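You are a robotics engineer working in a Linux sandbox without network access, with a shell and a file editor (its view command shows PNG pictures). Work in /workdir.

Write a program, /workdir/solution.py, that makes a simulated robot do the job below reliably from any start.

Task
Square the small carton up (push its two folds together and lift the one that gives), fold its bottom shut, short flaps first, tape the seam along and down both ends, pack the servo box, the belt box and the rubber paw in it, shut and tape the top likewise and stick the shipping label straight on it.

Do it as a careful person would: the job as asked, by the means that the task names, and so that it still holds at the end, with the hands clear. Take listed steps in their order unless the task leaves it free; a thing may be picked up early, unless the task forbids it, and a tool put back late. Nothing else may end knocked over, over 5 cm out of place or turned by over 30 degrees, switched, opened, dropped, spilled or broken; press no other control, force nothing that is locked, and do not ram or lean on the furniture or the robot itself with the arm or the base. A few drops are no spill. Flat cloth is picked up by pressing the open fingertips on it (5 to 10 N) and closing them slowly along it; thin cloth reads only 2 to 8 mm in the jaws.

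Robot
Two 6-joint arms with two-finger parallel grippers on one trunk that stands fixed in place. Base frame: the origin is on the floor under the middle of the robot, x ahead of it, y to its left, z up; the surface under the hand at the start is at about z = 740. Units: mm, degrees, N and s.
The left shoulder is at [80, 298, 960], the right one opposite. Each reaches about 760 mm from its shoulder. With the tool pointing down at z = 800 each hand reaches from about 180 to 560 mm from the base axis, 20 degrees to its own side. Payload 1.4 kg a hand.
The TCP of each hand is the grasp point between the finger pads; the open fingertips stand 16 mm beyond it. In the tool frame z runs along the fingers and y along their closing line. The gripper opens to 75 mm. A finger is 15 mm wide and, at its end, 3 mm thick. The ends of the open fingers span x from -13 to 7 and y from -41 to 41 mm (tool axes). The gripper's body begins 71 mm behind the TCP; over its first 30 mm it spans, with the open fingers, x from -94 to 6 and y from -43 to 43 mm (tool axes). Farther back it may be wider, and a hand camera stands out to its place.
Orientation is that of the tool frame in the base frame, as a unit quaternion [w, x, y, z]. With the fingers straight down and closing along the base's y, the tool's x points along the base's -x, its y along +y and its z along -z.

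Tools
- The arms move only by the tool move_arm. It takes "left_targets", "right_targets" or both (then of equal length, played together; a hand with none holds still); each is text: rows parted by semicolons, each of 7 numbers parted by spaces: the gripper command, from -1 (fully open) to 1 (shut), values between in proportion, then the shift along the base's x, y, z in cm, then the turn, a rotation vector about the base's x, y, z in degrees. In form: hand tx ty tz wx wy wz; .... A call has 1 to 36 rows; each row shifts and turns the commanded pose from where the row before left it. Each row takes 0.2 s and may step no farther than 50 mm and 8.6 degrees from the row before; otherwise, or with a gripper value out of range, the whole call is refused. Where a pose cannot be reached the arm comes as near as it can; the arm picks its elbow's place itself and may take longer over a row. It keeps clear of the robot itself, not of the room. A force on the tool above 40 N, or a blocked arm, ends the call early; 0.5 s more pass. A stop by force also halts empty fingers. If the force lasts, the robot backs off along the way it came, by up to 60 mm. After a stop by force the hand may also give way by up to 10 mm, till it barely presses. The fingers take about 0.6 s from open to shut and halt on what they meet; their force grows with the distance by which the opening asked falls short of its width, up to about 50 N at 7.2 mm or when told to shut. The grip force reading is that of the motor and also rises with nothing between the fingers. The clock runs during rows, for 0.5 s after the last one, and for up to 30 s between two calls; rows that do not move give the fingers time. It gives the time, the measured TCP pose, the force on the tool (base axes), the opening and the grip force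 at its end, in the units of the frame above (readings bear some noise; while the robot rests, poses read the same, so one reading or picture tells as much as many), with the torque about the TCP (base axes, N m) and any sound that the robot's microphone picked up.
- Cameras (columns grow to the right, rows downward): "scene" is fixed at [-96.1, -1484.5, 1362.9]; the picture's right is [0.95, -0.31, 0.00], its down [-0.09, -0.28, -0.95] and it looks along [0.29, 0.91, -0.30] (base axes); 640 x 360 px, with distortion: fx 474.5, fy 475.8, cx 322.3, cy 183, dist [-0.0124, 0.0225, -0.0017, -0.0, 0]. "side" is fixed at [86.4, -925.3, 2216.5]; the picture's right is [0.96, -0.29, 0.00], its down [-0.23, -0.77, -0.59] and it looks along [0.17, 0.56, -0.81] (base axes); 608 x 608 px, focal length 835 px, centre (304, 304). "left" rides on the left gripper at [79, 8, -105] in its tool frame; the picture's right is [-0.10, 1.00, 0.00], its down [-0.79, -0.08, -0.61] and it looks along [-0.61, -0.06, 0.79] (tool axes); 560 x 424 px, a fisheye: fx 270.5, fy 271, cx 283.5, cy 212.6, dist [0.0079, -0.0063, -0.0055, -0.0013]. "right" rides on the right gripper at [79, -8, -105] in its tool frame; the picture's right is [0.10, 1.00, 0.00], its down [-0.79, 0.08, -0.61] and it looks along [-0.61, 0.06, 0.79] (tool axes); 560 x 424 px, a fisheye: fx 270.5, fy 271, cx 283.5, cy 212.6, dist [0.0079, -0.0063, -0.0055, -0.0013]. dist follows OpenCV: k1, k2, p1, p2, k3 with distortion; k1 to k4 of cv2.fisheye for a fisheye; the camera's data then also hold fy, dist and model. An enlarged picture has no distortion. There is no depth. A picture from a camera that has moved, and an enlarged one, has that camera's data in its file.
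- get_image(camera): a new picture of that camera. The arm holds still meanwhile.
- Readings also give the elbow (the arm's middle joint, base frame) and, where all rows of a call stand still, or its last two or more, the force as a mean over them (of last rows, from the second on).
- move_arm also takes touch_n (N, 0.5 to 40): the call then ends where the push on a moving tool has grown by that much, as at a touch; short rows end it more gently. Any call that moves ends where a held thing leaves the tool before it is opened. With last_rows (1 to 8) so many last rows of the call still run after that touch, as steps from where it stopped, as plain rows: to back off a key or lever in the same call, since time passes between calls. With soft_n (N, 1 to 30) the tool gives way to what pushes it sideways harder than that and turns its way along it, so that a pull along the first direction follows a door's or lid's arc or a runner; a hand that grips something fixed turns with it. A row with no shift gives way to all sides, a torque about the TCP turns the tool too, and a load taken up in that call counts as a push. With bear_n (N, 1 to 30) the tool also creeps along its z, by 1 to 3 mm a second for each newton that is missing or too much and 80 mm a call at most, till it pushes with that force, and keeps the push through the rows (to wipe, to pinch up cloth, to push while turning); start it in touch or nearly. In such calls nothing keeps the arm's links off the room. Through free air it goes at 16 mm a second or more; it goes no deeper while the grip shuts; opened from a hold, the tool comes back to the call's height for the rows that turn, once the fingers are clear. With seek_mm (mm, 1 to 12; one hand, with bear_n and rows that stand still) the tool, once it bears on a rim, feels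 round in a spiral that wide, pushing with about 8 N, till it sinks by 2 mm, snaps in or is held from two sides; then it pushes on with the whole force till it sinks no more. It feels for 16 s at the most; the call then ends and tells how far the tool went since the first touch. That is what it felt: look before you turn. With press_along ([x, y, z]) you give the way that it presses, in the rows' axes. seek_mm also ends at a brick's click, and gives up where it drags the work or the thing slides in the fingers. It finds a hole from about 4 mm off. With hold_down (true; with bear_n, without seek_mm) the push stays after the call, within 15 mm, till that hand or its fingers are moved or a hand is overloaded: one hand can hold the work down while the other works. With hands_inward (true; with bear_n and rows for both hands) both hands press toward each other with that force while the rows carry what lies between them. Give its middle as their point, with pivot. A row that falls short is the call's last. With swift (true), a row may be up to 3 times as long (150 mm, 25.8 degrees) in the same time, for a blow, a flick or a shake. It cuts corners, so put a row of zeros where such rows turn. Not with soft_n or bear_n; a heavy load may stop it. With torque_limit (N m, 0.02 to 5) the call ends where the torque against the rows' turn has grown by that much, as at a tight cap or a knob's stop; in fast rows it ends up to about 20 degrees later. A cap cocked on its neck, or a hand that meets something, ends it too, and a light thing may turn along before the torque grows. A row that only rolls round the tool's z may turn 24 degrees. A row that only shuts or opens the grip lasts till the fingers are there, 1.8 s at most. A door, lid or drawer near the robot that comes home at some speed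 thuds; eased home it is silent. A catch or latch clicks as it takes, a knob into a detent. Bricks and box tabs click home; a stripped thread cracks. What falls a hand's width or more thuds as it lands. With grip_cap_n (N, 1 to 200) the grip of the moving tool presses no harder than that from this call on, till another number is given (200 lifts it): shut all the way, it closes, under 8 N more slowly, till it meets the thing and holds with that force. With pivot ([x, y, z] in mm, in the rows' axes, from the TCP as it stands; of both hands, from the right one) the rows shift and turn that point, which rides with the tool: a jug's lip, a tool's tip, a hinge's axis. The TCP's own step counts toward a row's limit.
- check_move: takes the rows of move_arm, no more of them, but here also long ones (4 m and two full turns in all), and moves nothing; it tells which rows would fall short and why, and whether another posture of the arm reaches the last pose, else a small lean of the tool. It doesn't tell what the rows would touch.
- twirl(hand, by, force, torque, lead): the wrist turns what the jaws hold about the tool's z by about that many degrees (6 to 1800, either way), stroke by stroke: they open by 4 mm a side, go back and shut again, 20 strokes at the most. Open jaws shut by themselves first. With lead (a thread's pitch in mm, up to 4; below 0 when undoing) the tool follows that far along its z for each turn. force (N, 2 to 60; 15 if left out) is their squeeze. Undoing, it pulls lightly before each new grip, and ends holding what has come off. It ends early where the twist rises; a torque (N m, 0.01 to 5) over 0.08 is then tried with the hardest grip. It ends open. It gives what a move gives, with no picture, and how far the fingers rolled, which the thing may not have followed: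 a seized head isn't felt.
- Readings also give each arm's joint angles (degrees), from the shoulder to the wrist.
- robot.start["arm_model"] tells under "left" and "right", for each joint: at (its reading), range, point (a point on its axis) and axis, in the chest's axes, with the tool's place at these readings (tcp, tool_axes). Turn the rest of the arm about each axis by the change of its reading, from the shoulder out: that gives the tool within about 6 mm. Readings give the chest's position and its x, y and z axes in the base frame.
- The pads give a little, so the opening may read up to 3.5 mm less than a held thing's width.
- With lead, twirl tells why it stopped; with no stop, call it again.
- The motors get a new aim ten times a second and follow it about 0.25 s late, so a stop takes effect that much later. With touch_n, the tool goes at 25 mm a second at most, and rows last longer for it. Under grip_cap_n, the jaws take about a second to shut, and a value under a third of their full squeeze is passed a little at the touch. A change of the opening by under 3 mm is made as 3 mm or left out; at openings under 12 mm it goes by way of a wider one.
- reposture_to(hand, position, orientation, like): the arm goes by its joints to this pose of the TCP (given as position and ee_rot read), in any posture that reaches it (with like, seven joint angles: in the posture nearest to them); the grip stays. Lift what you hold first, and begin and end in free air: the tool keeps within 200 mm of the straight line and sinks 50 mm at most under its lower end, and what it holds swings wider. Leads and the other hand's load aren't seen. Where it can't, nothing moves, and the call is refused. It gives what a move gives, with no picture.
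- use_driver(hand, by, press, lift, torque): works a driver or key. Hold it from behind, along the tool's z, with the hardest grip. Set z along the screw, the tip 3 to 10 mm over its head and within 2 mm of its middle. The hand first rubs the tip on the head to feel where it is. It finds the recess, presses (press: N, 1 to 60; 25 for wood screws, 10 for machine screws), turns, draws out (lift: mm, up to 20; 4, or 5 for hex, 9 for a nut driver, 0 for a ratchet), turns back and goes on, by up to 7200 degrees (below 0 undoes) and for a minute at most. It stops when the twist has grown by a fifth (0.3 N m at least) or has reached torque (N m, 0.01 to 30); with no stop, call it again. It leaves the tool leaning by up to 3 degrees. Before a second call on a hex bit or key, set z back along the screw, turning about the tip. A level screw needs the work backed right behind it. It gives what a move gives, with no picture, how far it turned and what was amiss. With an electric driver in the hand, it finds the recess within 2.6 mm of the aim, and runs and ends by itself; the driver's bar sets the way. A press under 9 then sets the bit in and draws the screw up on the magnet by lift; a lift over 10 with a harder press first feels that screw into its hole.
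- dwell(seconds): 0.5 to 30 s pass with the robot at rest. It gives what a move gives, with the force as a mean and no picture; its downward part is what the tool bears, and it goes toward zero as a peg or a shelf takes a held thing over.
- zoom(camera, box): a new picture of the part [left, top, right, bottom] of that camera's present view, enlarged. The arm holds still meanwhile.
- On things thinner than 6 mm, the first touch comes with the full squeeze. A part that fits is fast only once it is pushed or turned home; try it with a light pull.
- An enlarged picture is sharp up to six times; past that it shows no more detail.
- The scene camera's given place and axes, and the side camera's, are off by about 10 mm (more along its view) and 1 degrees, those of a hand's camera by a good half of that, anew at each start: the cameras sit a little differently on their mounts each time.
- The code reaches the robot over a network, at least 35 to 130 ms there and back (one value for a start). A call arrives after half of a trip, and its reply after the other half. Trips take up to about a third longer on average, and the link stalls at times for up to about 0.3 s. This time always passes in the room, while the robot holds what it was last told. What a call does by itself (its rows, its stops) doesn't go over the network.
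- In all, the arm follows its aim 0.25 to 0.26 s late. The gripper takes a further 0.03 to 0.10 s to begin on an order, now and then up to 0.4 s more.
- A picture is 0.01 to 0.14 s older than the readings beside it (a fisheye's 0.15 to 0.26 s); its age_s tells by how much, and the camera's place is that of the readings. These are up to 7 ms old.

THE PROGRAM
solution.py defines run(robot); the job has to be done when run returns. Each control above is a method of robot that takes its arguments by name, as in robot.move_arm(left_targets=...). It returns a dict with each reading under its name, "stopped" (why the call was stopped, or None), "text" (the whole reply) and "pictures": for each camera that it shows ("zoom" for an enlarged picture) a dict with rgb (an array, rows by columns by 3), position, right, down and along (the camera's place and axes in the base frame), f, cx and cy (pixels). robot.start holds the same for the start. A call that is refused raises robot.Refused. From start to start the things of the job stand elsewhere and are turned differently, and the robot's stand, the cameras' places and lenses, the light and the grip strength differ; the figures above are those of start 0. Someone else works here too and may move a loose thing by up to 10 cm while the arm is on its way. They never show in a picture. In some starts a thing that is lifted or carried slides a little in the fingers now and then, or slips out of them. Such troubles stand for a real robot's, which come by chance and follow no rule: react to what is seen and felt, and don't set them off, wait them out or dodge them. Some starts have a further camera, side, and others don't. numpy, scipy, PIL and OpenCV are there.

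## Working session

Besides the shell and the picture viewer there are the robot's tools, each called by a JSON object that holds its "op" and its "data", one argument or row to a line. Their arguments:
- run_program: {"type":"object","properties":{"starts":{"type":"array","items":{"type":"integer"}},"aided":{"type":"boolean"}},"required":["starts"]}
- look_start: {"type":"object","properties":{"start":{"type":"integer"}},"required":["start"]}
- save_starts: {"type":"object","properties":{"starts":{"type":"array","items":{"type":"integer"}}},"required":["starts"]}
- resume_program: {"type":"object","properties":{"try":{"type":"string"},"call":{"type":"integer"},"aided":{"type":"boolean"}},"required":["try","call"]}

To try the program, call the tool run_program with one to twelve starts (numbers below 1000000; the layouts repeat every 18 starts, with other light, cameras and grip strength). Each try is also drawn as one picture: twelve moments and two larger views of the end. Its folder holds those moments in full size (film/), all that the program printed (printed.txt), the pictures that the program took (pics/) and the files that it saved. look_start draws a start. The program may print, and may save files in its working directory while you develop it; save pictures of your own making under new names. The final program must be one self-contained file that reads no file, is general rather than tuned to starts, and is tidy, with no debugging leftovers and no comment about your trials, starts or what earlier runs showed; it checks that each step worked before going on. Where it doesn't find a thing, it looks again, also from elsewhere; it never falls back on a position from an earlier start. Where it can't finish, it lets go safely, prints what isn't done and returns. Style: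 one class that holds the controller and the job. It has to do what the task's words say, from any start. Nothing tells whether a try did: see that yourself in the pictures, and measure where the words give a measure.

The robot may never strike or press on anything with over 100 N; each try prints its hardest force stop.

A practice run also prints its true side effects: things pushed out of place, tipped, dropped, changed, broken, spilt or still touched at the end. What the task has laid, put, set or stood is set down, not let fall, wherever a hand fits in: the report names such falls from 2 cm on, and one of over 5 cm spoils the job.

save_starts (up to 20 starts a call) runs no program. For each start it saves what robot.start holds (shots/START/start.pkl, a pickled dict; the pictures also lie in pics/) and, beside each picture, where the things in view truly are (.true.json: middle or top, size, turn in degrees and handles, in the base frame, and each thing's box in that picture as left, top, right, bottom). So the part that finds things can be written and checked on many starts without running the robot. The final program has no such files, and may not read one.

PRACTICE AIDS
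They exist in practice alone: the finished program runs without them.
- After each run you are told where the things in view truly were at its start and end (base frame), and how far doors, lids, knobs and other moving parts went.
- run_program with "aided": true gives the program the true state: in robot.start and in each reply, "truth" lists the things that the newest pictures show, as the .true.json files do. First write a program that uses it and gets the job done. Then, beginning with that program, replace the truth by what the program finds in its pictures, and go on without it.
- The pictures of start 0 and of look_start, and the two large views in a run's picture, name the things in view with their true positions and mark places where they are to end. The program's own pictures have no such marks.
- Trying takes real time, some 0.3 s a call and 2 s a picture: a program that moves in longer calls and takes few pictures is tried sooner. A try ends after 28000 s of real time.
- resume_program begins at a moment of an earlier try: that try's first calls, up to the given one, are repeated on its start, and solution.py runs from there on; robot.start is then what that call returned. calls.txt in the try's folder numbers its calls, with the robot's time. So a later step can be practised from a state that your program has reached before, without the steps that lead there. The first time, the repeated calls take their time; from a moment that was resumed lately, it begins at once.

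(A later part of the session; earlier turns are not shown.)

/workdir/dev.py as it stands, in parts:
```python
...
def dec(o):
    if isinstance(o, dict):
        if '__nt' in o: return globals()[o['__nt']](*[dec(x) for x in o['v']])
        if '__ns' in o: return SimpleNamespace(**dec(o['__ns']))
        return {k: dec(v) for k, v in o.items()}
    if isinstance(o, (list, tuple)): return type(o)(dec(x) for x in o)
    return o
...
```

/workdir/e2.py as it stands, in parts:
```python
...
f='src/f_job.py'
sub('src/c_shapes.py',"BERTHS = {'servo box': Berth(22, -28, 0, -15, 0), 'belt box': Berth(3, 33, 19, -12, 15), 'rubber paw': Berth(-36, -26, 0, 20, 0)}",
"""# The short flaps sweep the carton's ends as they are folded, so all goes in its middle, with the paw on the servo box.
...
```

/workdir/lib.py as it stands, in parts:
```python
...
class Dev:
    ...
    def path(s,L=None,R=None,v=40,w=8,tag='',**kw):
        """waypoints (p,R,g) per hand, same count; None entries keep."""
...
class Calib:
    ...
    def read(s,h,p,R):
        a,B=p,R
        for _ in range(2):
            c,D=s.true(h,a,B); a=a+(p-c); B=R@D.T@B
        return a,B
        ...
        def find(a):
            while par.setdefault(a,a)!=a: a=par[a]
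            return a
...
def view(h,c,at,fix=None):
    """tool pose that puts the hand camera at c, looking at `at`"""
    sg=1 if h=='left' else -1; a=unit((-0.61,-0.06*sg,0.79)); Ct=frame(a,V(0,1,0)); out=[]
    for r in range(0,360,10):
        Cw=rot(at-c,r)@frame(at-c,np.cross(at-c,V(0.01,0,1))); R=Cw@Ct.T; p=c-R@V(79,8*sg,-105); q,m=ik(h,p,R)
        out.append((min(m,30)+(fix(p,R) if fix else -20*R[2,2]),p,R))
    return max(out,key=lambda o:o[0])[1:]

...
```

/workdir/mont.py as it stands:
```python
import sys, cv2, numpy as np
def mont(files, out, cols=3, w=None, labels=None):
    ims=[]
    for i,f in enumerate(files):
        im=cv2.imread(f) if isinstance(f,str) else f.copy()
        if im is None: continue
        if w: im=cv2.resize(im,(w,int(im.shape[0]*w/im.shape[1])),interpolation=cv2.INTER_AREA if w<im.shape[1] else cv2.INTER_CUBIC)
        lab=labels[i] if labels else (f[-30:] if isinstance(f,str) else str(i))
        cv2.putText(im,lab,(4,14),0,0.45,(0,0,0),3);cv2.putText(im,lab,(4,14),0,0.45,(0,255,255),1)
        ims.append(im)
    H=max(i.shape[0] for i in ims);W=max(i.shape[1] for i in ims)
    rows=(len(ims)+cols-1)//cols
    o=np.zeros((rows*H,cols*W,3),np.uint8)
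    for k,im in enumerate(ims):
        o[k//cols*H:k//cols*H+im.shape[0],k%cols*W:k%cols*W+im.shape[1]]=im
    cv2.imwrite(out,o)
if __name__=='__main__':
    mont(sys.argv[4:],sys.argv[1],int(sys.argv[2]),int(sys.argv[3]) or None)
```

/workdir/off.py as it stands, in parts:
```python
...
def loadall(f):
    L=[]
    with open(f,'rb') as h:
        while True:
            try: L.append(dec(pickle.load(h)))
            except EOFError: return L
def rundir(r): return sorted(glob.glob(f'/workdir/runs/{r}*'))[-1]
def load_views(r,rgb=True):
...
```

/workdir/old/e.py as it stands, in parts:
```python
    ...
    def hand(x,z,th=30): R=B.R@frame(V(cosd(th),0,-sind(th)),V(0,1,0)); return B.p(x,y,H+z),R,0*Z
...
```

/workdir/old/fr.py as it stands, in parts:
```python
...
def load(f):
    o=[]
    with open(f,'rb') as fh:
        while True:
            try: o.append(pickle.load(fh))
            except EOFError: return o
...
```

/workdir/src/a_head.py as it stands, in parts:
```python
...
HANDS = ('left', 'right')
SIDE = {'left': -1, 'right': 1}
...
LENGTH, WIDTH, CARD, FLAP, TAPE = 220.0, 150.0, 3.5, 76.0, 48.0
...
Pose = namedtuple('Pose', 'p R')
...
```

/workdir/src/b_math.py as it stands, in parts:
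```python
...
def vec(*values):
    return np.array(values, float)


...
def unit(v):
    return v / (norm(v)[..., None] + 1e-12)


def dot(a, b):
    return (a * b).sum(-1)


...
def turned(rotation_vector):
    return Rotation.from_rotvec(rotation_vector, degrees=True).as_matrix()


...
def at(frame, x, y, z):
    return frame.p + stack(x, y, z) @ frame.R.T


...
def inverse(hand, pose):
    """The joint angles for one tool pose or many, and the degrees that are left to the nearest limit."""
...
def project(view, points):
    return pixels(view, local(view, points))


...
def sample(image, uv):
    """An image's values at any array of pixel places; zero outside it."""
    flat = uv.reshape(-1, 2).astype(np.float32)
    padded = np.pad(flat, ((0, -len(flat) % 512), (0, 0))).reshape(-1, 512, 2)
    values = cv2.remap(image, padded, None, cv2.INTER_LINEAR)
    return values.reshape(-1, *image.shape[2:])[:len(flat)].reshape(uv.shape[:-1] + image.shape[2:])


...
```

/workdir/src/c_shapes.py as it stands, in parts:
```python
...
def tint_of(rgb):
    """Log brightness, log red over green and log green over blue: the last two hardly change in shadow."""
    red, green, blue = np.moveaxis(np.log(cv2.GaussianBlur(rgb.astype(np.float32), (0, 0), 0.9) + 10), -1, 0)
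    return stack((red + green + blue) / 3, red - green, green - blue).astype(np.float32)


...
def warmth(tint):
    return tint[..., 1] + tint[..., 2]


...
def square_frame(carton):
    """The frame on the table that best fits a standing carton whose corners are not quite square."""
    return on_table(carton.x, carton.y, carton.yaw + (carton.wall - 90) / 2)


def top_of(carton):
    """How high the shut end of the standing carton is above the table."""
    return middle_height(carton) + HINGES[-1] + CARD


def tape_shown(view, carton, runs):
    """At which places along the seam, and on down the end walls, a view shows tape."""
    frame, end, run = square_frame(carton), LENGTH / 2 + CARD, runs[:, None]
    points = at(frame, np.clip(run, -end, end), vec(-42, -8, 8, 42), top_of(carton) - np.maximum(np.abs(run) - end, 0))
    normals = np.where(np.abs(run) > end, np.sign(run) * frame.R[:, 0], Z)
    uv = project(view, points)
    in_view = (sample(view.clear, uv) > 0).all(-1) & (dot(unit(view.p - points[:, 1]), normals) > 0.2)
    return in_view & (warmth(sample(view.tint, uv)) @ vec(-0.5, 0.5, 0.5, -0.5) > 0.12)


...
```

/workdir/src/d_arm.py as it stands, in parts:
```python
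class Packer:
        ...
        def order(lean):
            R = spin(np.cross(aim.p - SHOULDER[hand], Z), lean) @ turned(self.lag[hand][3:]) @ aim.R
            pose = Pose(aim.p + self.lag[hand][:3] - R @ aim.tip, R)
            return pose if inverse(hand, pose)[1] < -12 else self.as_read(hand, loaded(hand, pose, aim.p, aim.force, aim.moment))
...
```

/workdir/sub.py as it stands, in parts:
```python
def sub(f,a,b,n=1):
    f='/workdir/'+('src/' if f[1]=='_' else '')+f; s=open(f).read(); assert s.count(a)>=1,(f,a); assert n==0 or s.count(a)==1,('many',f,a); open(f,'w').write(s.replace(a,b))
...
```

View /workdir/v/a.png

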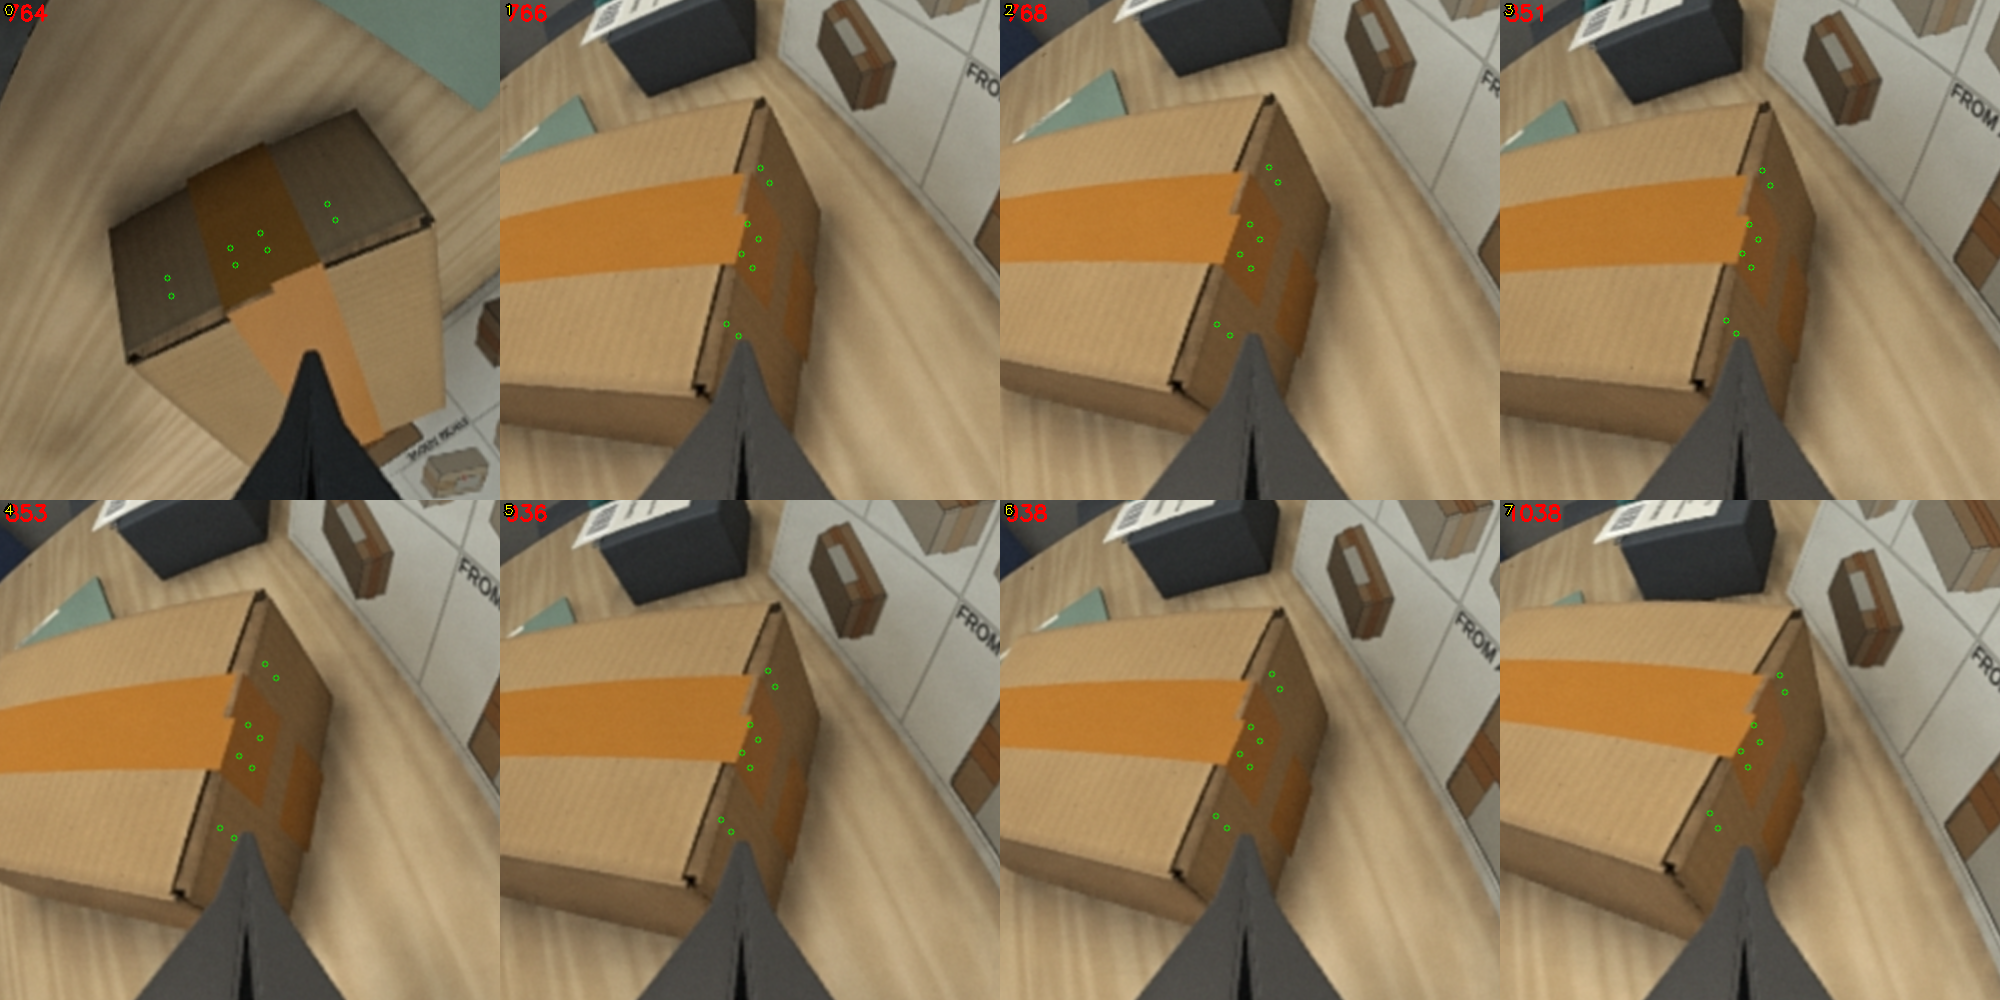

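```bash
cd /workdir && cat sub.py && python3 - <<'E'
from sub import *
sub('c_shapes.py','''    in_view = (sample(view.clear, uv) > 0).all(-1) & (dot(unit(view.p - points[:, 1]), normals) > 0.2)
    return in_view & (warmth(sample(view.tint, uv)) @ vec(-0.5, 0.5, 0.5, -0.5) > 0.12)
''','''    warm = np.ma.array(warmth(sample(view.tint, uv)), mask=sample(view.clear, uv) < 255)
    stands_out = (warm[:, 1:3].mean(-1) - warm[:, ::3].mean(-1)).filled(0) > 0.12
    return stands_out & (dot(unit(view.p - points[:, 1]), normals) > 0.2)
''')
E
cat > t60.py <<'E'
exec(open('off.py').read())
import re
def old_shown(view, carton, runs):
    frame, end, run = square_frame(carton), LENGTH / 2 + CARD, runs[:, None]
    points = at(frame, np.clip(run, -end, end), vec(-42, -8, 8, 42), top_of(carton) - np.maximum(np.abs(run) - end, 0))
    normals = np.where(np.abs(run) > end, np.sign(run) * frame.R[:, 0], Z)
    uv = project(view, points)
    in_view = (sample(view.clear, uv) > 0).all(-1) & (dot(unit(view.p - points[:, 1]), normals) > 0.2)
    return in_view & (warmth(sample(view.tint, uv)) @ vec(-0.5, 0.5, 0.5, -0.5) > 0.12), dot(unit(view.p - points[:, 1]), normals), warmth(sample(view.tint, uv)) @ vec(-0.5, 0.5, 0.5, -0.5)
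def load_some(r,pick):
    V=load_views(r,rgb=False); out=[]
    for v in V:
        if pick(v):
            v.rgb=cv2.imread(v.file)[:,:,::-1].copy(); v.clear=cv2.imdecode(v.clear,0); v.tint=tint_of(v.rgb); out.append(v)
    return out
runs=[os.path.basename(d) for d in sorted(glob.glob('runs/0[89]*')) if os.path.exists(d+'/views.pk') and os.path.basename(d)>='085']
mins=[]
for r in runs:
    txt=open(f'runs/{r}/notes.txt').read().split('\n'); spans=[]
    for i,l in enumerate(txt):
        m=re.match(r'(\d+)\s+tape seen (\w+) (\w+)',l)
        if m and m[2]=='True': spans.append((int(txt[i-1].split()[0]),int(m[1]),m[3]))
    if not spans: continue
    V=load_some(r,lambda v:any(a<v.n<=b for a,b,_ in spans))
    for a,b,ok in spans:
        row=[]
        for v in V:
            if a<v.n<=b:
                runs_=SIDE[v.hand]*(LENGTH/2+CARD+vec(22,34)); o,g,c=old_shown(v,v.guess,runs_); n=tape_shown(v,v.guess,runs_)
                row.append(f'{v.hand[0]}{v.n} {int(o.all())}{int(n.all())} g{g.min():.2f} c{c.min():.2f}')
        print(r,ok,' | '.join(row))
E
python3 t60.py
```

```text
def sub(f,a,b,n=1):
    f='/workdir/'+('src/' if f[1]=='_' else '')+f; s=open(f).read(); assert s.count(a)>=1,(f,a); assert n==0 or s.count(a)==1,('many',f,a); open(f,'w').write(s.replace(a,b))
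def between(f,a,b,new):
    f='/workdir/'+('src/' if f[1]=='_' else '')+f; s=open(f).read(); i=s.index(a); j=s.index(b,i+1) if b else len(s); open(f,'w').write(s[:i]+new+s[j:])
085_start73 True r386 11 g0.42 c0.33
085_start73 True r768 11 g0.35 c0.32
085_start74 True r439 11 g0.26 c0.14
085_start74 True r827 11 g0.43 c0.40
085_start76 True r419 11 g0.32 c0.24
085_start76 True r805 11 g0.41 c0.40
085_start77 True r355 11 g0.37 c0.27
085_start77 True r731 11 g0.43 c0.40
085_start78 True r357 11 g0.39 c0.41
085_start78 True r763 11 g0.35 c0.35
085_start80 False l357 00 g0.73 c-0.01 | l359 00 g0.67 c-0.01
085_start80 True r441 11 g0.40 c0.38
085_start80 True r826 11 g0.40 c0.39
085_start83 True r371 11 g0.41 c0.33
085_start83 False l774 00 g0.73 c-0.01 | l776 00 g0.72 c0.00
085_start83 True r857 11 g0.39 c0.33
085_start85 True r362 11 g0.47 c0.41
085_start86 True r361 11 g0.39 c0.37
085_start86 True r821 11 g0.38 c0.38
085_start87 True r356 11 g0.37 c0.26
085_start87 True r735 11 g0.45 c0.42
085_start88 True r512 11 g0.31 c0.21
085_start88 True r915 11 g0.39 c0.34
085_start89 True r357 11 g0.37 c0.32
085_start89 True r744 11 g0.31 c0.28
086_start100 True r420 11 g0.41 c0.25
086_start100 True r809 11 g0.44 c0.36
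086_start74 True r392 11 g0.39 c0.32
086_start74 True r782 11 g0.40 c0.36
086_start80 True r372 11 g0.39 c0.34
086_start80 True r764 11 g0.34 c0.31
086_start85 False r381 00 g0.39 c0.04 | r383 00 g0.37 c-0.13
086_start85 True r467 11 g0.39 c0.19
086_start85 True r850 11 g0.39 c0.33
086_start86 True r365 11 g0.37 c0.35
086_start86 True r785 11 g0.41 c0.41
086_start93 False r373 00 g0.32 c-0.00 | r375 00 g0.29 c-0.22
086_start93 False r454 00 g0.33 c0.08 | r456 00 g0.22 c-0.34
086_start93 True r552 11 g0.38 c0.24
086_start93 True r930 11 g0.42 c0.31
086_start97 True r358 11 g0.41 c0.33
086_start97 True r746 11 g0.48 c0.49
086_start99 True r364 11 g0.37 c0.28
086_start99 True r749 11 g0.37 c0.39
087_start101 True l375 11 g0.70 c0.75 | r377 11 g0.31 c0.35
087_start101 True l765 11 g0.74 c0.58 | r767 11 g0.42 c0.33
087_start103 True l363 11 g0.69 c0.71 | r365 00 g0.36 c0.09
087_start103 True l739 11 g0.70 c0.55 | r741 11 g0.42 c0.32
087_start69 True l358 11 g0.71 c0.76 | r360 11 g0.33 c0.19
087_start69 True l819 11 g0.71 c0.59 | r821 11 g0.37 c0.29
087_start85 True l393 11 g0.72 c0.75 | r395 11 g0.43 c0.33
087_start85 True l789 11 g0.72 c0.63 | r791 11 g0.41 c0.36
087_start86 True l457 11 g0.76 c0.74 | r459 11 g0.42 c0.38
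087_start86 True l855 11 g0.74 c0.73 | r857 11 g0.35 c0.39
087_start87 True l379 11 g0.73 c0.76 | r381 11 g0.39 c0.29
087_start87 True l776 11 g0.74 c0.61 | r778 11 g0.41 c0.35
087_start93 True l421 11 g0.69 c0.74 | r423 11 g0.39 c0.28
087_start93 True l822 11 g0.69 c0.68 | r824 11 g0.38 c0.26
089_start102 True l400 11 g0.73 c0.80 | r402 11 g0.32 c0.15
089_start102 True l850 11 g0.70 c0.72 | r852 11 g0.41 c0.40
089_start106 True l526 11 g0.71 c0.71 | r528 11 g0.28 c0.15
089_start106 True l949 11 g0.71 c0.55 | r951 11 g0.45 c0.38
089_start107 True l356 11 g0.71 c0.78 | r358 00 g0.36 c0.12
089_start107 True l737 11 g0.68 c0.73 | r739 11 g0.41 c0.44
089_start108 True l361 11 g0.72 c0.72 | r363 11 g0.40 c0.24
089_start108 True l742 11 g0.71 c0.56 | r744 11 g0.40 c0.29
089_start109 True l382 11 g0.72 c0.75 | r384 11 g0.42 c0.25
089_start109 True l776 11 g0.70 c0.64 | r778 11 g0.40 c0.32
089_start110 True l402 11 g0.73 c0.77 | r404 11 g0.37 c0.33
089_start110 True l785 11 g0.73 c0.70 | r787 11 g0.42 c0.43
089_start112 True l440 11 g0.71 c0.76 | r442 11 g0.37 c0.35
089_start112 True l830 11 g0.71 c0.76 | r832 11 g0.43 c0.42
089_start113 True l437 11 g0.75 c0.75 | r439 11 g0.34 c0.25
089_start113 True l818 11 g0.71 c0.56 | r820 11 g0.44 c0.35
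089_start114 True l360 11 g0.73 c0.79 | r362 11 g0.37 c0.47
089_start114 True l752 11 g0.72 c0.69 | r754 11 g0.40 c0.43
089_start115 True l361 11 g0.71 c0.78 | r363 11 g0.38 c0.32
089_start115 True l739 11 g0.70 c0.74 | r741 11 g0.38 c0.34
093_start120 True l448 11 g0.71 c0.78 | r450 11 g0.39 c0.33
093_start121 True l365 11 g0.70 c0.77 | r367 11 g0.39 c0.22
097_start130 True l407 11 g0.66 c0.79 | r409 11 g0.41 c0.37
097_start130 True l809 11 g0.68 c0.73 | r811 11 g0.39 c0.43
097_start131 True l356 11 g0.70 c0.77 | r358 11 g0.41 c0.35
097_start131 True l735 11 g0.72 c0.70 | r737 11 g0.44 c0.44
097_start132 True l358 11 g0.72 c0.77 | r360 11 g0.40 c0.41
097_start132 True l742 11 g0.71 c0.69 | r744 11 g0.37 c0.35
097_start133 True l355 11 g0.72 c0.77 | r357 11 g0.45 c0.46
097_start133 True l737 11 g0.72 c0.75 | r739 11 g0.34 c0.32
097_start134 True l360 11 g0.69 c0.77 | r362 11 g0.38 c0.33
097_start134 True l752 11 g0.74 c0.66 | r754 11 g0.38 c0.32
097_start135 True l362 11 g0.71 c0.74 | r364 11 g0.35 c0.24
097_start135 True l761 11 g0.70 c0.70 | r763 11 g0.38 c0.43
097_start136 True l378 11 g0.73 c0.75 | r380 11 g0.42 c0.34
097_start136 False l764 11 g0.70 c0.65 | r766 01 g0.42 c0.41 | r768 01 g0.49 c0.42
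097_start136 False l849 11 g0.75 c0.67 | r851 01 g0.39 c0.38 | r853 01 g0.52 c0.45
097_start136 False l934 11 g0.74 c0.66 | r936 01 g0.40 c0.32 | r938 01 g0.48 c0.41
097_start136 True l1036 11 g0.75 c0.63 | r1038 11 g0.42 c0.34
097_start137 True l373 11 g0.71 c0.78 | r375 11 g0.35 c0.31
097_start137 True l760 11 g0.73 c0.68 | r762 11 g0.37 c0.34
097_start138 True l376 11 g0.73 c0.79 | r378 11 g0.37 c0.26
097_start138 True l772 11 g0.67 c0.73 | r774 11 g0.41 c0.33
097_start139 True l364 11 g0.70 c0.73 | r366 11 g0.40 c0.43
097_start139 True l751 11 g0.69 c0.65 | r753 11 g0.43 c0.37
```

```bash
cd /workdir && grep -n "TROUBLE\|gun \|==" runs/097_start130/notes.txt | head -60; sed -n '/^39[0-9] \|^40[0-9] \|^41[0-9] /p' runs/097_start130/moves.txt | cut -c1-220; cat runs/097_start130/printed.txt | cut -c1-400
```

```text
1:== 0 survey the table call 0 t 0.0 cpu 1
2:bench [430. -70.] gun [ 526.  -386.1   13.7    0. ] carton 505 -55 -95
3:42   gun True 527 -382 8 0 ([544.0, -358.0, 769.0], 11.0, 0)
6:== 1 lay the tape gun ready call 48 t 151.7 cpu 42
7:50   gun True 524 -383 8 0 ([544.0, -358.0, 769.0], 11.0, 0)
8:63   gun True 432 -546 35 0 ([454.0, -528.0, 769.0], 37.0, 0)
10:== 2 lay the flat carton out call 64 t 184.8 cpu 48
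16:== 3 square the carton up call 123 t 322.2 cpu 64
20:== 4 stand it on its top call 149 t 378.9 cpu 71
24:== 5 turn the carton to shut its bottom call 180 t 447.5 cpu 80
27:== 6 fold the short flaps of the bottom call 195 t 481.8 cpu 84
32:== 7 fold the long flaps of the bottom call 270 t 642.8 cpu 97
37:== 8 tape the bottom call 324 t 760.9 cpu 109
39:339   gun True 433 -547 34 0 ([454.0, -528.0, 769.0], 37.0, 0)
41:396   TROUBLE a move ended early: right hand out of reach, approached as far as the arm can: row 1 (row 1: the arm can't take that pose from this posture; short by  ['lay_gun', 'grip', 'run_rows']
42:401   gun True 439 -545 34 0 ([462.0, -526.0, 769.0], 38.0, 0)
46:== 9 tip the carton over call 410 t 943.4 cpu 123
47:412   TROUBLE a move ended early: right hand out of reach, approached as far as the arm can: row 30 (row 30: joint 4 at its end (1 is at the shoulder); short by 4.0 ['travel', 'follow', 'run_rows']
52:== 10 stand it on its bottom call 458 t 1044.5 cpu 133
55:== 11 turn it for packing call 472 t 1079.3 cpu 141
58:== 12 pack the servo box, the belt box and the rubber paw call 488 t 1109.4 cpu 145
75:== 13 turn the carton to shut its top call 580 t 1305.0 cpu 171
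78:== 14 fold the short flaps of the top call 595 t 1333.1 cpu 179
83:== 15 fold the long flaps of the top call 668 t 1491.7 cpu 193
88:== 16 tape the top call 724 t 1606.5 cpu 205
90:738   gun True 441 -547 35 0 ([462.0, -526.0, 769.0], 38.0, 0)
92:798   TROUBLE a move ended early: right hand out of reach, approached as far as the arm can: row 1 (row 1: the arm can't take that pose from this posture; short by  ['lay_gun', 'grip', 'run_rows']
93:803   gun True 451 -552 36 0 ([475.0, -532.0, 769.0], 39.0, 0)
97:== 17 stick the label on call 812 t 1787.8 cpu 216
99:816   TROUBLE a move ended early: right hand out of reach, approached as far as the arm can: row 32 (row 32: joint 4 at its end (1 is at the shoulder); short by 3.0 ['travel', 'follow', 'run_rows']
105:== 18 put the tape gun back call 882 t 1950.3 cpu 221
106:884   gun True 451 -554 36 0 ([475.0, -532.0, 769.0], 39.0, 0)
107:899   gun True 522 -385 8 0 ([540.0, -361.0, 769.0], 10.0, 0)
391 bring_gun_back | r at 420 -478 844 miss -2 5 -12 lag -1 4 -10 1 1 -0 F 1 0 -4 w 21.8 
392 bring_gun_back | r at 418 -475 835 miss 0 2 -3 lag -1 5 -12 1 1 -0 F 0 0 -3 w 21.8 
393 bring_gun_back | r at 419 -474 832 miss -1 1 0 lag -2 5 -11 1 1 -0 F -0 -1 -3 w 21.8 
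394 bring_gun_back | r at 408 -579 787 miss -1 -5 -0 lag -2 2 -11 1 1 -0 F -2 4 -4 w 21.8 
395 lay_gun | r at 412 -582 766 miss -5 -1 -4 lag -2 2 -11 1 1 -0 F -4 4 2 w 21.8 
399 withdraw | r at 408 -581 850 miss -0 -2 4 lag 0 0 0 0 0 0 F -0 0 -2 w 74.7 
Trouble: a move ended early: right hand out of reach, approached as far as the arm can: row 1 (row 1: the arm can't take that pose from this posture; short by 0.0 mm and 4.0.
Trouble: a move ended early: right hand out of reach, approached as far as the arm can: row 30 (row 30: joint 4 at its end (1 is at the shoulder); short by 4.0 mm and 4.0.
while letting go: a move ended early: right hand out of reach, approached as far as the arm can: row 1 (row 1: joint 4 at its end (1 is at the shoulder); short by 4.0 mm and 3.0
while letting go: a move ended early: right hand out of reach, approached as far as the arm can: row 1 (row 1: joint 4 at its end (1 is at the shoulder); short by 6.0 mm and 3.0
Trouble: a move ended early: right hand out of reach, approached as far as the arm can: row 1 (row 1: the arm can't take that pose from this posture; short by 0.0 mm and 4.0.
Trouble: a move ended early: right hand out of reach, approached as far as the arm can: row 32 (row 32: joint 4 at its end (1 is at the shoulder); short by 3.0 mm and 3.0.
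while letting go: a move ended early: right hand out of reach, approached as far as the arm can: row 1 (row 1: joint 4 at its end (1 is at the shoulder); short by 4.0 mm and 3.0
while letting go: a move ended early: right hand out of reach, approached as far as the arm can: row 1 (row 1: joint 4 at its end (1 is at the shoulder); short by 3.0 mm and 3.0
The carton is packed, taped and labelled.
```

```bash
cd /workdir && cat dev.py | head -90; cat > t61.py <<'E'
exec(open('off.py').read())
C=loadall('runs/097_start130/calls.pk')
print(type(C[0]), C[0].keys() if isinstance(C[0],dict) else len(C[0]))
E
python3 t61.py
```

```text
# ======================= development wrapper (never part of the final program) =======================
import base64, pickle, time, traceback, zlib
np.set_printoptions(precision=1, suppress=True, linewidth=200)
def enc(o):
    if isinstance(o, tuple) and hasattr(o, '_fields'): return {'__nt': type(o).__name__, 'v': [enc(x) for x in o]}
    if isinstance(o, SimpleNamespace): return {'__ns': enc(vars(o))}
    if isinstance(o, dict): return {k: enc(v) for k, v in o.items()}
    if isinstance(o, (list, tuple)): return type(o)(enc(x) for x in o)
    return o
def dec(o):
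    if isinstance(o, dict):
        if '__nt' in o: return globals()[o['__nt']](*[dec(x) for x in o['v']])
        if '__ns' in o: return SimpleNamespace(**dec(o['__ns']))
        return {k: dec(v) for k, v in o.items()}
    if isinstance(o, (list, tuple)): return type(o)(dec(x) for x in o)
    return o
def dump(name, o):
    with open(name, 'ab') as f: pickle.dump(enc(o), f)
class Proxy:
    def __init__(s, robot): s.r = robot; s.start = robot.start; s.Refused = robot.Refused; s.n = 0; s.truth = {}; s.fresh = []; s.up(robot.start); s.tag = ''
    def up(s, r):
        if r.get('truth') is not None:
            s.fresh = r['truth']
            for t in r['truth']: s.truth[t['name'].replace('small carton ', '')] = t
    def __getattr__(s, name):
        def call(**k):
            r = getattr(s.r, name)(**k); s.n += 1; s.up(r); s.last = r
            dump('calls.pk', dict(n=s.n, name=name, tag=s.tag, args=k, reply={a: b for a, b in r.items() if a not in ('pictures', 'truth')}))
            return r
        return call
def note(*a):
    with open('notes.txt', 'a') as f: print(*a, file=f)
class Base(Packer):
    def __init__(s, robot):
        robot = Proxy(robot)
        if 'right_position' not in robot.start: robot.start = robot.r.dwell(seconds=0.5); extra = 1
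        else: extra = 0
        super().__init__(robot); s.index = 0
        if OPT.get('state'):
            st = dec(pickle.loads(zlib.decompress(base64.b64decode(OPT['state'])))); robot.n = st.pop('_n') + extra; robot.truth = st.pop('_truth'); s.__dict__.update(st); s.held = {}; vars(s).pop('put_back', 0)
    def save(s, name):
        st = {k: v for k, v in vars(s).items() if k not in ('robot', 'views', 'points', 'held', 'to_pack')}; st['reading'] = {k: v for k, v in s.reading.items() if k not in ('pictures', 'truth')}
        st['_n'] = s.robot.n; st['_truth'] = s.robot.truth; dump(f'state_{name}.pk', st)
    def picture(s, hand, **k):
        v = super().picture(hand, **k)
        dump('views.pk', dict(n=s.robot.n, tag=s.robot.tag, view={k: x for k, x in vars(v).items() if k not in ('rgb', 'tint', 'edges')} | {'clear': cv2.imencode('.png', v.clear)[1]}, truth=s.robot.fresh, carton=s.carton)); v.n = s.robot.n
        return v
    def shot(s, name, target=None, w=100, cam='scene'):
        """a debugging picture from a fixed camera"""
        if OPT.get('dry'): return
        if 'fixed' not in vars(s): s.fixed = {}
        if cam not in s.fixed: s.fixed[cam] = {k: v for k, v in s.robot.get_image(camera=cam)['pictures'][cam].items() if k != 'rgb'}
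        c = s.fixed[cam]; d = (vec(420, -70, 850) if target is None else target) - c['position']; W, H = (640, 360) if cam == 'scene' else (608, 608)
        u = vec(d @ c['right'], d @ c['down']) / (d @ c['along']) * c['f'] + (c['cx'], c['cy']); w = min(W / 2, w * c['f'] / (d @ c['along']) * 3.3); b = np.r_[u - (w, w * H / W), u + (w, w * H / W)]
        b[[0, 2]] += max(0, -b[0]) - max(0, b[2] - W); b[[1, 3]] += max(0, -b[1]) - max(0, b[3] - H)
        cv2.imwrite(f'{s.robot.n:03d}_{name}.jpg', s.robot.zoom(camera=cam, box=[int(x) for x in np.clip(b, 0, [W, H, W, H])])['pictures']['zoom']['rgb'][:, :, ::-1]); note(s.robot.n, name, s.true_line())
    def true_line(s):
        T = s.robot.truth; g = lambda k: round(T[k]['now']) if k in T else '?'; c = T.get('small carton', {})
        return f"wall {g('left wall')} " + ' '.join(e[0] + ' ' + ' '.join(str(g(f'{w} {e} flap')) for w in ('left', 'right', 'front', 'back')) for e in ('bottom', 'top')) + f" {c.get('centre')} {c.get('yaw')} {c.get('tilt')}"
    def steps(s):
        def wrapped(i, name, step):
            def go():
                s.robot.tag = name; s.index = i; s.save(str(i)); note(f'== {i} {name} call {s.robot.n} t {s.reading["time"]} cpu {time.process_time():.0f}')
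                try: return step()
                except BaseException: note(traceback.format_exc()); raise
            return go
        L = [(n, wrapped(i, n, f)) for i, (n, f) in enumerate(super().steps())]
        s.end = min(len(L), OPT.get('to', 99) + 1)
        return L[s.index:s.end]
<class 'dict'> dict_keys(['n', 'name', 'tag', 'args', 'reply'])
```

```bash
cd /workdir && cat > t61.py <<'E'
exec(open('off.py').read())
C=loadall('runs/097_start130/calls.pk')
for c in C:
    if 393<=c['n']<=418:
        r=c['reply']; a=c['args']; rows={k:(len(v.split(';')), np.array([[float(x) for x in row.split()] for row in v.split(';')])[:,1:].sum(0).round(1).tolist()) for k,v in a.items() if k.endswith('targets')}
        print(c['n'],c['name'],rows,r.get('right_position'),r.get('right_joint angles'))
        t=r['text']; i=t.find('out of reach')
        if i>=0: print('     ',t[max(0,i-20):i+400].replace('\n',' / '))
E
python3 t61.py
```

```text
393 move_arm {'right_targets': (1, [0.0, 0.1, -0.2, 0.2, 0.3, -0.1])} [437.1, -463.1, 837.0] [-36.1, 35.7, 0.0, 95.7, 47.1, 73.1, 86.7]
394 move_arm {'right_targets': (14, [-0.5, -11.8, -4.1, 0.1, -0.1, -20.4])} [428.9, -571.0, 793.2] [-47.7, 46.6, 0.0, 87.9, 41.4, 73.1, 96.2]
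395 move_arm {'right_targets': (8, [-1.3, -0.2, -4.6, -0.5, 4.3, -0.3])} [433.4, -574.6, 772.8] [-48.5, 50.5, 0.0, 87.0, 38.2, 70.2, 95.3]
396 move_arm {'right_targets': (1, [0.0, 0.0, 0.0, 0.0, 0.0, 0.0])} [435.6, -573.8, 773.7] [-48.4, 50.5, 0.0, 87.0, 37.9, 69.8, 94.9]
       1127.9] / right hand out of reach, approached as far as the arm can: row 1 (row 1: the arm can't take that pose from this posture; short by 0.0 mm and 4.0 degrees) / right joints allow a turn about the tool's z of: [20.0, -220.0] / chest position: [0.1, 0.1, 959.9] / chest axes: [[1.0, 0.0, 0.0], [0.0, 1.0, 0.0], [0.0, 0.0, 1.0]]
397 move_arm {'left_targets': (2, [0.0, 0.2, -0.1, -0.5, 0.6, -0.4])} [435.6, -573.8, 773.7] [-48.4, 50.5, 0.0, 87.0, 37.9, 69.8, 94.9]
398 move_arm {'right_targets': (2, [1.0, 0.0, 1.8, 0.4, -4.2, 1.2])} [434.3, -572.2, 773.0] [-49.4, 50.5, 0.0, 88.9, 35.3, 66.5, 92.9]
399 move_arm {'right_targets': (8, [-1.3, -0.5, 10.2, 0.9, -3.3, 1.1])} [422.4, -577.6, 871.6] [-51.9, 40.0, 0.0, 84.3, 51.0, 63.2, 89.4]
400 move_arm {'right_targets': (13, [-10.4, 1.2, 12.2, 1.7, -10.3, -10.3])} [319.8, -570.6, 998.0] [-67.3, 13.9, 0.0, 98.8, 60.4, 52.9, 84.4]
401 get_image {} None None
402 move_arm {'left_targets': (16, [1.2, -29.2, 12.1, -33.4, 0.4, 6.4])} [319.5, -570.6, 998.0] [-67.3, 13.8, 0.0, 98.8, 60.4, 52.9, 84.4]
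403 move_arm {'right_targets': (20, [2.7, 35.6, 6.2, -3.0, -19.5, 72.1])} [347.1, -212.2, 1062.3] [-13.4, -3.5, 0.0, 109.1, 65.6, 40.2, 62.1]
404 get_image {} None None
405 get_image {} None None
406 move_arm {'left_targets': (17, [-8.7, -1.4, -6.1, 18.5, -28.7, -21.9])} [347.1, -212.0, 1062.3] [-13.4, -3.5, 0.0, 109.1, 65.6, 40.2, 62.1]
407 get_image {} None None
408 move_arm {'right_targets': (20, [16.3, -2.1, -10.6, 28.2, 51.6, -23.5])} [508.3, -231.2, 959.1] [-13.1, 40.1, 0.0, 86.3, 61.9, 24.5, 107.8]
409 get_image {} None None
410 zoom {} None None
411 move_arm {'left_targets': (20, [5.5, -2.9, -4.7, -20.5, 7.1, 72.9])} [508.4, -231.1, 959.1] [-13.1, 40.1, 0.0, 86.3, 61.9, 24.5, 107.9]
412 move_arm {'right_targets': (36, [-1.2, 11.2, 4.9, -21.6, -136.1, 81.0])} [495.7, -132.1, 1032.0] [3.3, 51.9, 0.0, 35.2, 86.1, 29.8, -3.3]
       1123.0] / right hand out of reach, approached as far as the arm can: row 30 (row 30: joint 4 at its end (1 is at the shoulder); short by 4.0 mm and 4.0 degrees) / right joints allow a turn about the tool's z of: [120.0, -110.0] / chest position: [0.1, 0.1, 959.9] / chest axes: [[1.0, 0.0, 0.0], [0.0, 1.0, 0.0], [0.0, 0.0, 1.0]]
413 move_arm {'left_targets': (2, [-0.1, 0.4, 0.4, -0.6, -0.2, -0.1])} [495.6, -132.0, 1032.0] [3.3, 51.9, 0.0, 35.2, 86.1, 29.8, -3.3]
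414 move_arm {'right_targets': (2, [0.1, 0.0, 0.4, 1.5, -0.1, 3.2])} [496.4, -131.7, 1035.1] [3.3, 51.8, 0.0, 34.5, 86.2, 29.8, -3.6]
       1123.0] / right hand out of reach, approached as far as the arm can: row 1 (row 1: joint 4 at its end (1 is at the shoulder); short by 4.0 mm and 3.0 degrees) / right joints allow a turn about the tool's z of: [120.0, -110.0] / chest position: [0.1, 0.1, 959.9] / chest axes: [[1.0, 0.0, 0.0], [0.0, 1.0, 0.0], [0.0, 0.0, 1.0]]
415 move_arm {'right_targets': (2, [0.2, 0.0, 0.6, 1.4, -0.9, 3.0])} [493.9, -132.0, 1032.2] [3.3, 51.6, 0.0, 35.8, 86.3, 29.8, -4.1]
       1124.0] / right hand out of reach, approached as far as the arm can: row 1 (row 1: joint 4 at its end (1 is at the shoulder); short by 6.0 mm and 3.0 degrees) / right joints allow a turn about the tool's z of: [120.0, -110.0] / chest position: [0.1, 0.1, 959.9] / chest axes: [[1.0, 0.0, 0.0], [0.0, 1.0, 0.0], [0.0, 0.0, 1.0]]
416 move_arm {'right_targets': (2, [-0.1, 0.0, 0.3, 1.2, -0.2, 3.0])} [493.9, -131.5, 1032.6] [3.4, 51.6, 0.0, 35.5, 86.4, 29.8, -5.2]
417 move_arm {'left_targets': (16, [1.5, 6.3, 8.4, -39.4, 17.6, -2.3])} [494.0, -131.3, 1032.6] [3.4, 51.6, 0.0, 35.5, 86.4, 29.8, -5.2]
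418 move_arm {'right_targets': (21, [-12.5, -4.9, 4.1, -21.6, 26.0, -32.9])} [364.9, -175.1, 1073.6] [1.0, 10.1, 0.0, 82.4, 78.9, 53.6, 35.6]
```

```bash
cd /workdir && grep -l "out of reach" runs/0[6-9]*/printed.txt | head -40; grep -h "out of reach" runs/0[6-9]*/printed.txt | sed 's/.*hand out of reach, approached as far as the arm can: //' | sort | uniq -c | sort -rn | head -30; grep -l reposture *.py old/* -r 2>/dev/null | head
```

```text
runs/061_start2/printed.txt
runs/064_start2/printed.txt
runs/065_start2/printed.txt
runs/068_start29/printed.txt
runs/069_start0/printed.txt
runs/072_start18/printed.txt
runs/072_start22/printed.txt
runs/072_start29/printed.txt
runs/075_start32/printed.txt
runs/076_start25/printed.txt
runs/077_start29/printed.txt
runs/089_start112/printed.txt
runs/097_start130/printed.txt
     25 the tape gun lies out of reach; looking again
      6 while letting go: a move ended early: out of reach
      6 a move ended early: out of reach; looking again
      3 row 1 (row 1: the arm can't take that pose from this posture; short by 0.0 mm and 4.0.
      2 row 1 (row 1: joint 4 at its end (1 is at the shoulder); short by 4.0 mm and 3.0
      1 row 7 (row 7: the arm would meet the robot's body; short by 6.0 mm and 3.0. Not done: drops.
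      1 row 6 (row 6: joint 4 at its end (1 is at the shoulder); short by 20.0 mm and 0.0 degrees) / left joints allow a turn about the tool's z of: [70.0, 0.0] / right joints allow a turn about the tool's z of
      1 row 32 (row 32: joint 4 at its end (1 is at the shoulder); short by 3.0 mm and 3.0.
      1 row 30 (row 30: joint 4 at its end (1 is at the shoulder); short by 4.0 mm and 4.0.
      1 row 21 (row 21: the arm would meet the robot's body; short by 10.0 mm and 2.0. Not done: drops.
      1 row 2 (row 2: the arm would meet the robot's body; short by 4.0 mm and 2.0. Not done: tape the bottom; tip the carton over; stand it on its bottom; turn it for packing; pack the servo box, the belt box and the rubber paw; turn the carton to shut its top; fold the short flaps of the top; fold the long flaps of the top; tape the top; put the tape gun back; stick the label on.
      1 row 2 (row 2: the arm would meet the other arm; short by 22.0 mm and 0.0 degrees) / right joints allow a turn about the tool's z of: [90.0, 0.0] / stops so far: 2, the hardest at 45 N
      1 row 14 (row 14: the arm would meet the robot's body; short by 7.0 mm and 3.0; looking again
      1 row 11 (row 11: the arm would meet the robot's body; short by 7.0 mm and 0.0; looking again
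      1 row 1 (row 1: the arm would meet the robot's body; short by 7.0 mm and 2.0; looking again
      1 row 1 (row 1: the arm would meet the robot's body; short by 5.0 mm and 2.0. Not done: x.
      1 row 1 (row 1: joint 4 at its end (1 is at the shoulder); short by 6.0 mm and 3.0
      1 row 1 (row 1: joint 4 at its end (1 is at the shoulder); short by 3.0 mm and 3.0
      1 Could not tape the bottom: a move ended early: out of reach. Not done: tape the bottom; tip the carton over; stand it on its bottom; turn it for packing; pack the servo box, the belt box and the rubber paw; turn the carton to shut its top; fold the short flaps of the top; fold the long flaps of the top; tape the top; put the tape gun back; stick the label on.
x3.py
```

```bash
cd /workdir && cat > t61.py <<'E'
exec(open('off.py').read())
run=sys.argv[1]; a0,a1=int(sys.argv[2]),int(sys.argv[3])
C=loadall(rundir(run)+'/calls.pk')
st=dec(pickle.load(open(rundir(run)+'/state_0.pk','rb'))); order=dict(st['order'])
for c in C:
    if c['name']!='move_arm': continue
    r=c['reply']; a=c['args']
    for h in HANDS:
        if h+'_targets' in a:
            for row in a[h+'_targets'].split(';'):
                v=np.array([float(x) for x in row.split()]); order[h]=Pose(order[h].p+10*v[1:4],turned(v[4:])@order[h].R)
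    if a0<=c['n']<=a1 and 'right_targets' in a:
        q,m=inverse('right',order['right']); j=np.delete(r['right_joint angles'],2)
        print(c['n'],'cmd',q.round(1),'read',j,'diff',(j-q).round(1),r['right_wrist_force'],r['right_moment'],r['right_width'],r['right_finger_force'])
E
python3 t61.py 097_start130 380 412; python3 t61.py 097_start130 794 803
```

```text
380 cmd [ 84.9  -4.4 135.5 -34.5 132.  -51.1] read [ 86.4  -3.4 134.4 -30.3 128.8 -45.2] diff [ 1.5  1.  -1.1  4.2 -3.2  5.9] [-4.2, 4.3, -4.6] [0.37, 0.6, -0.16] 21.8 55.9
381 cmd [ 84.2  -3.  138.3 -37.7 131.4 -51.1] read [ 85.8  -3.2 137.1 -34.1 127.2 -45.1] diff [ 1.6 -0.2 -1.2  3.6 -4.2  6. ] [-3.4, 2.1, -2.8] [0.36, 0.65, -0.11] 21.8 55.9
382 cmd [ 84.1  -0.7 140.1 -41.7 131.1 -51.1] read [ 85.7  -1.  138.9 -38.  127.  -45.1] diff [ 1.6 -0.3 -1.2  3.7 -4.1  6. ] [-3.8, 2.7, -2.5] [0.36, 0.68, -0.05] 21.8 55.7
383 cmd [ 81.7  -5.6 138.5 -39.  124.7 -45.7] read [ 82.5  -4.4 138.9 -34.8 122.4 -41.2] diff [ 0.8  1.2  0.4  4.2 -2.3  4.5] [-2.6, 1.5, -4.1] [0.27, 0.53, -0.11] 21.8 56.1
384 cmd [ 78.1  -9.5 137.1 -33.4 120.3 -40.9] read [ 78.9  -8.2 137.7 -29.4 118.  -36.6] diff [ 0.8  1.3  0.6  4.  -2.3  4.3] [-3.0, 1.5, -7.8] [0.39, 0.32, -0.07] 21.8 56.1
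385 cmd [ 82.7  -8.4 134.6 -32.4 121.4 -36.9] read [ 82.4  -8.1 135.5 -26.8 120.3 -34.7] diff [-0.3  0.3  0.9  5.6 -1.1  2.2] [0.1, -1.6, -3.8] [0.11, 0.2, 0.05] 21.8 56.3
388 cmd [ 84.2 -13.1 117.8 -10.8 122.9 -36.5] read [ 84.1 -11.2 118.1  -5.8 122.  -34.7] diff [-0.1  1.9  0.3  5.  -0.9  1.8] [0.9, 0.4, -6.0] [0.18, 0.19, 0.05] 21.8 55.9
389 cmd [-11.8  16.4  86.4  44.7  78.9  67.2] read [-11.8  16.4  86.7  46.3  81.1  65.7] diff [ 0.  -0.   0.3  1.6  2.2 -1.5] [-0.2, -0.7, -3.4] [-0.27, -0.16, 0.03] 21.8 56.0
390 cmd [-36.1  29.8  89.9  57.3  69.5  86.9] read [-36.2  29.9  89.6  57.5  73.3  86.4] diff [-0.1  0.1 -0.3  0.2  3.8 -0.5] [0.2, -0.3, -2.2] [-0.34, 0.09, 0.03] 21.8 56.2
391 cmd [-36.1  34.2  95.2  47.6  69.5  86.9] read [-36.4  34.2  95.   48.2  73.3  86.3] diff [-0.3 -0.  -0.2  0.6  3.8 -0.6] [0.9, 0.0, -4.0] [-0.29, 0.15, -0.01] 21.8 55.9
392 cmd [-35.9  35.2  96.2  46.5  69.3  87.2] read [-36.3  35.3  95.6  47.4  73.1  86.3] diff [-0.4  0.1 -0.6  0.9  3.8 -0.9] [0.2, 0.0, -2.8] [-0.31, 0.14, 0.01] 21.8 56.1
393 cmd [-35.8  35.5  96.3  46.3  69.3  87.6] read [-36.1  35.7  95.7  47.1  73.1  86.7] diff [-0.3  0.2 -0.6  0.8  3.8 -0.9] [-0.1, -0.6, -3.3] [-0.3, 0.08, 0.04] 21.8 55.8
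394 cmd [-47.9  46.9  86.6  41.4  69.7  96.4] read [-47.7  46.6  87.9  41.4  73.1  96.2] diff [ 0.2 -0.3  1.3  0.   3.4 -0.2] [-2.0, 3.5, -3.5] [-0.25, 0.15, -0.02] 21.8 56.2
395 cmd [-48.2  52.   87.2  38.3  73.2  96.1] read [-48.5  50.5  87.   38.2  70.2  95.3] diff [-0.3 -1.5 -0.2 -0.1 -3.  -0.8] [-3.5, 3.6, 2.2] [0.18, -0.62, -0.02] 21.8 55.8
396 cmd [-48.2  52.   87.2  38.3  73.2  96.1] read [-48.4  50.5  87.   37.9  69.8  94.9] diff [-0.2 -1.5 -0.2 -0.4 -3.4 -1.2] [0.3, -0.8, -0.6] [0.0, -0.03, 0.02] 65.7 0.1
398 cmd [-48.3  50.5  87.1  37.8  69.7  94.9] read [-49.4  50.5  88.9  35.3  66.5  92.9] diff [-1.1  0.   1.8 -2.5 -3.2 -2. ] [0.6, 0.8, -1.5] [0.01, -0.01, 0.0] 74.7 0.0
399 cmd [-51.1  39.6  82.5  53.3  66.4  91.1] read [-51.9  40.   84.3  51.   63.2  89.4] diff [-0.8  0.4  1.8 -2.3 -3.2 -1.7] [-0.1, 0.4, -1.6] [-0.04, 0.03, -0.02] 74.7 0.0
400 cmd [-66.2  13.3  97.7  62.6  56.3  86.6] read [-67.3  13.9  98.8  60.4  52.9  84.4] diff [-1.1  0.6  1.1 -2.2 -3.4 -2.2] [0.9, -2.0, 0.6] [0.0, 0.04, -0.01] 0.0 40.4
403 cmd [-12.3  -4.7 109.   65.6  43.7  64.9] read [-13.4  -3.5 109.1  65.6  40.2  62.1] diff [-1.1  1.2  0.1  0.  -3.5 -2.8] [1.4, -0.2, 0.3] [-0.04, -0.03, 0.01] 0.0 40.1
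408 cmd [-13.1  44.   79.8  71.   26.8 103.7] read [-13.1  40.1  86.3  61.9  24.5 107.8] diff [-0.  -3.9  6.5 -9.1 -2.3  4.1] [-0.9, 0.9, 0.1] [-0.03, 0.02, 0.02] 0.0 39.9
412 cmd [  7.3  48.1  42.5  78.9  36.6 -23.6] read [ 3.3 51.9 35.2 86.1 29.8 -3.3] diff [-4.   3.8 -7.3  7.2 -6.8 20.3] [2.2, -0.5, -0.1] [0.02, -0.02, 0.03] 75.0 0.0
794 cmd [-35.7  41.6  89.1  47.6  62.4  55.7] read [-36.1  33.5  96.6  47.1  73.3  86.3] diff [-0.4 -8.1  7.5 -0.5 10.9 30.6] [0.7, -0.2, -2.7] [-0.33, 0.14, -0.01] 21.8 56.0
795 cmd [-35.7  43.2  88.6  47.6  62.2  56.1] read [-36.1  35.2  96.6  47.   73.1  86.6] diff [-0.4 -8.   8.  -0.6 10.9 30.5] [-1.3, 1.1, -3.1] [-0.27, 0.11, 0.02] 21.8 55.9
796 cmd [-47.5  55.8  75.1  44.1  62.3  65. ] read [-47.4  48.5  83.8  43.7  73.   95.5] diff [ 0.1 -7.3  8.7 -0.4 10.7 30.5] [-2.4, 1.1, -4.2] [-0.29, 0.16, -0.01] 21.8 55.8
797 cmd [-47.5  60.6  76.2  40.6  65.9  64.9] read [-47.5  51.2  84.7  38.8  70.5  95.6] diff [ 0.  -9.4  8.5 -1.8  4.6 30.7] [-2.5, 1.5, 1.8] [0.15, -0.58, 0.01] 21.8 55.9
798 cmd [-47.5  60.6  76.2  40.6  65.9  64.9] read [-47.6  51.1  84.7  38.3  70.2  95.2] diff [-0.1 -9.5  8.5 -2.3  4.3 30.3] [0.0, 0.4, 0.4] [-0.03, 0.01, 0.02] 66.3 0.1
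800 cmd [-47.7  58.1  77.6  38.8  63.   63.7] read [-48.2  49.8  89.7  33.2  67.7  93.8] diff [-0.5 -8.3 12.1 -5.6  4.7 30.1] [2.1, -1.2, -1.0] [0.0, 0.04, -0.03] 75.0 0.1
801 cmd [-49.8  44.9  78.8  50.4  60.4  60.7] read [-50.5  36.7  89.2  45.9  64.8  91. ] diff [-0.7 -8.2 10.4 -4.5  4.4 30.3] [0.6, 0.2, -0.9] [-0.05, 0.01, -0.01] 75.0 0.1
802 cmd [-63.3  25.1  89.3  63.2  50.   47.8] read [-65.2  18.6  94.1  61.4  53.6  78.2] diff [-1.9 -6.5  4.8 -1.8  3.6 30.4] [1.1, -2.3, -0.2] [-0.03, 0.0, -0.01] 0.0 40.9
```

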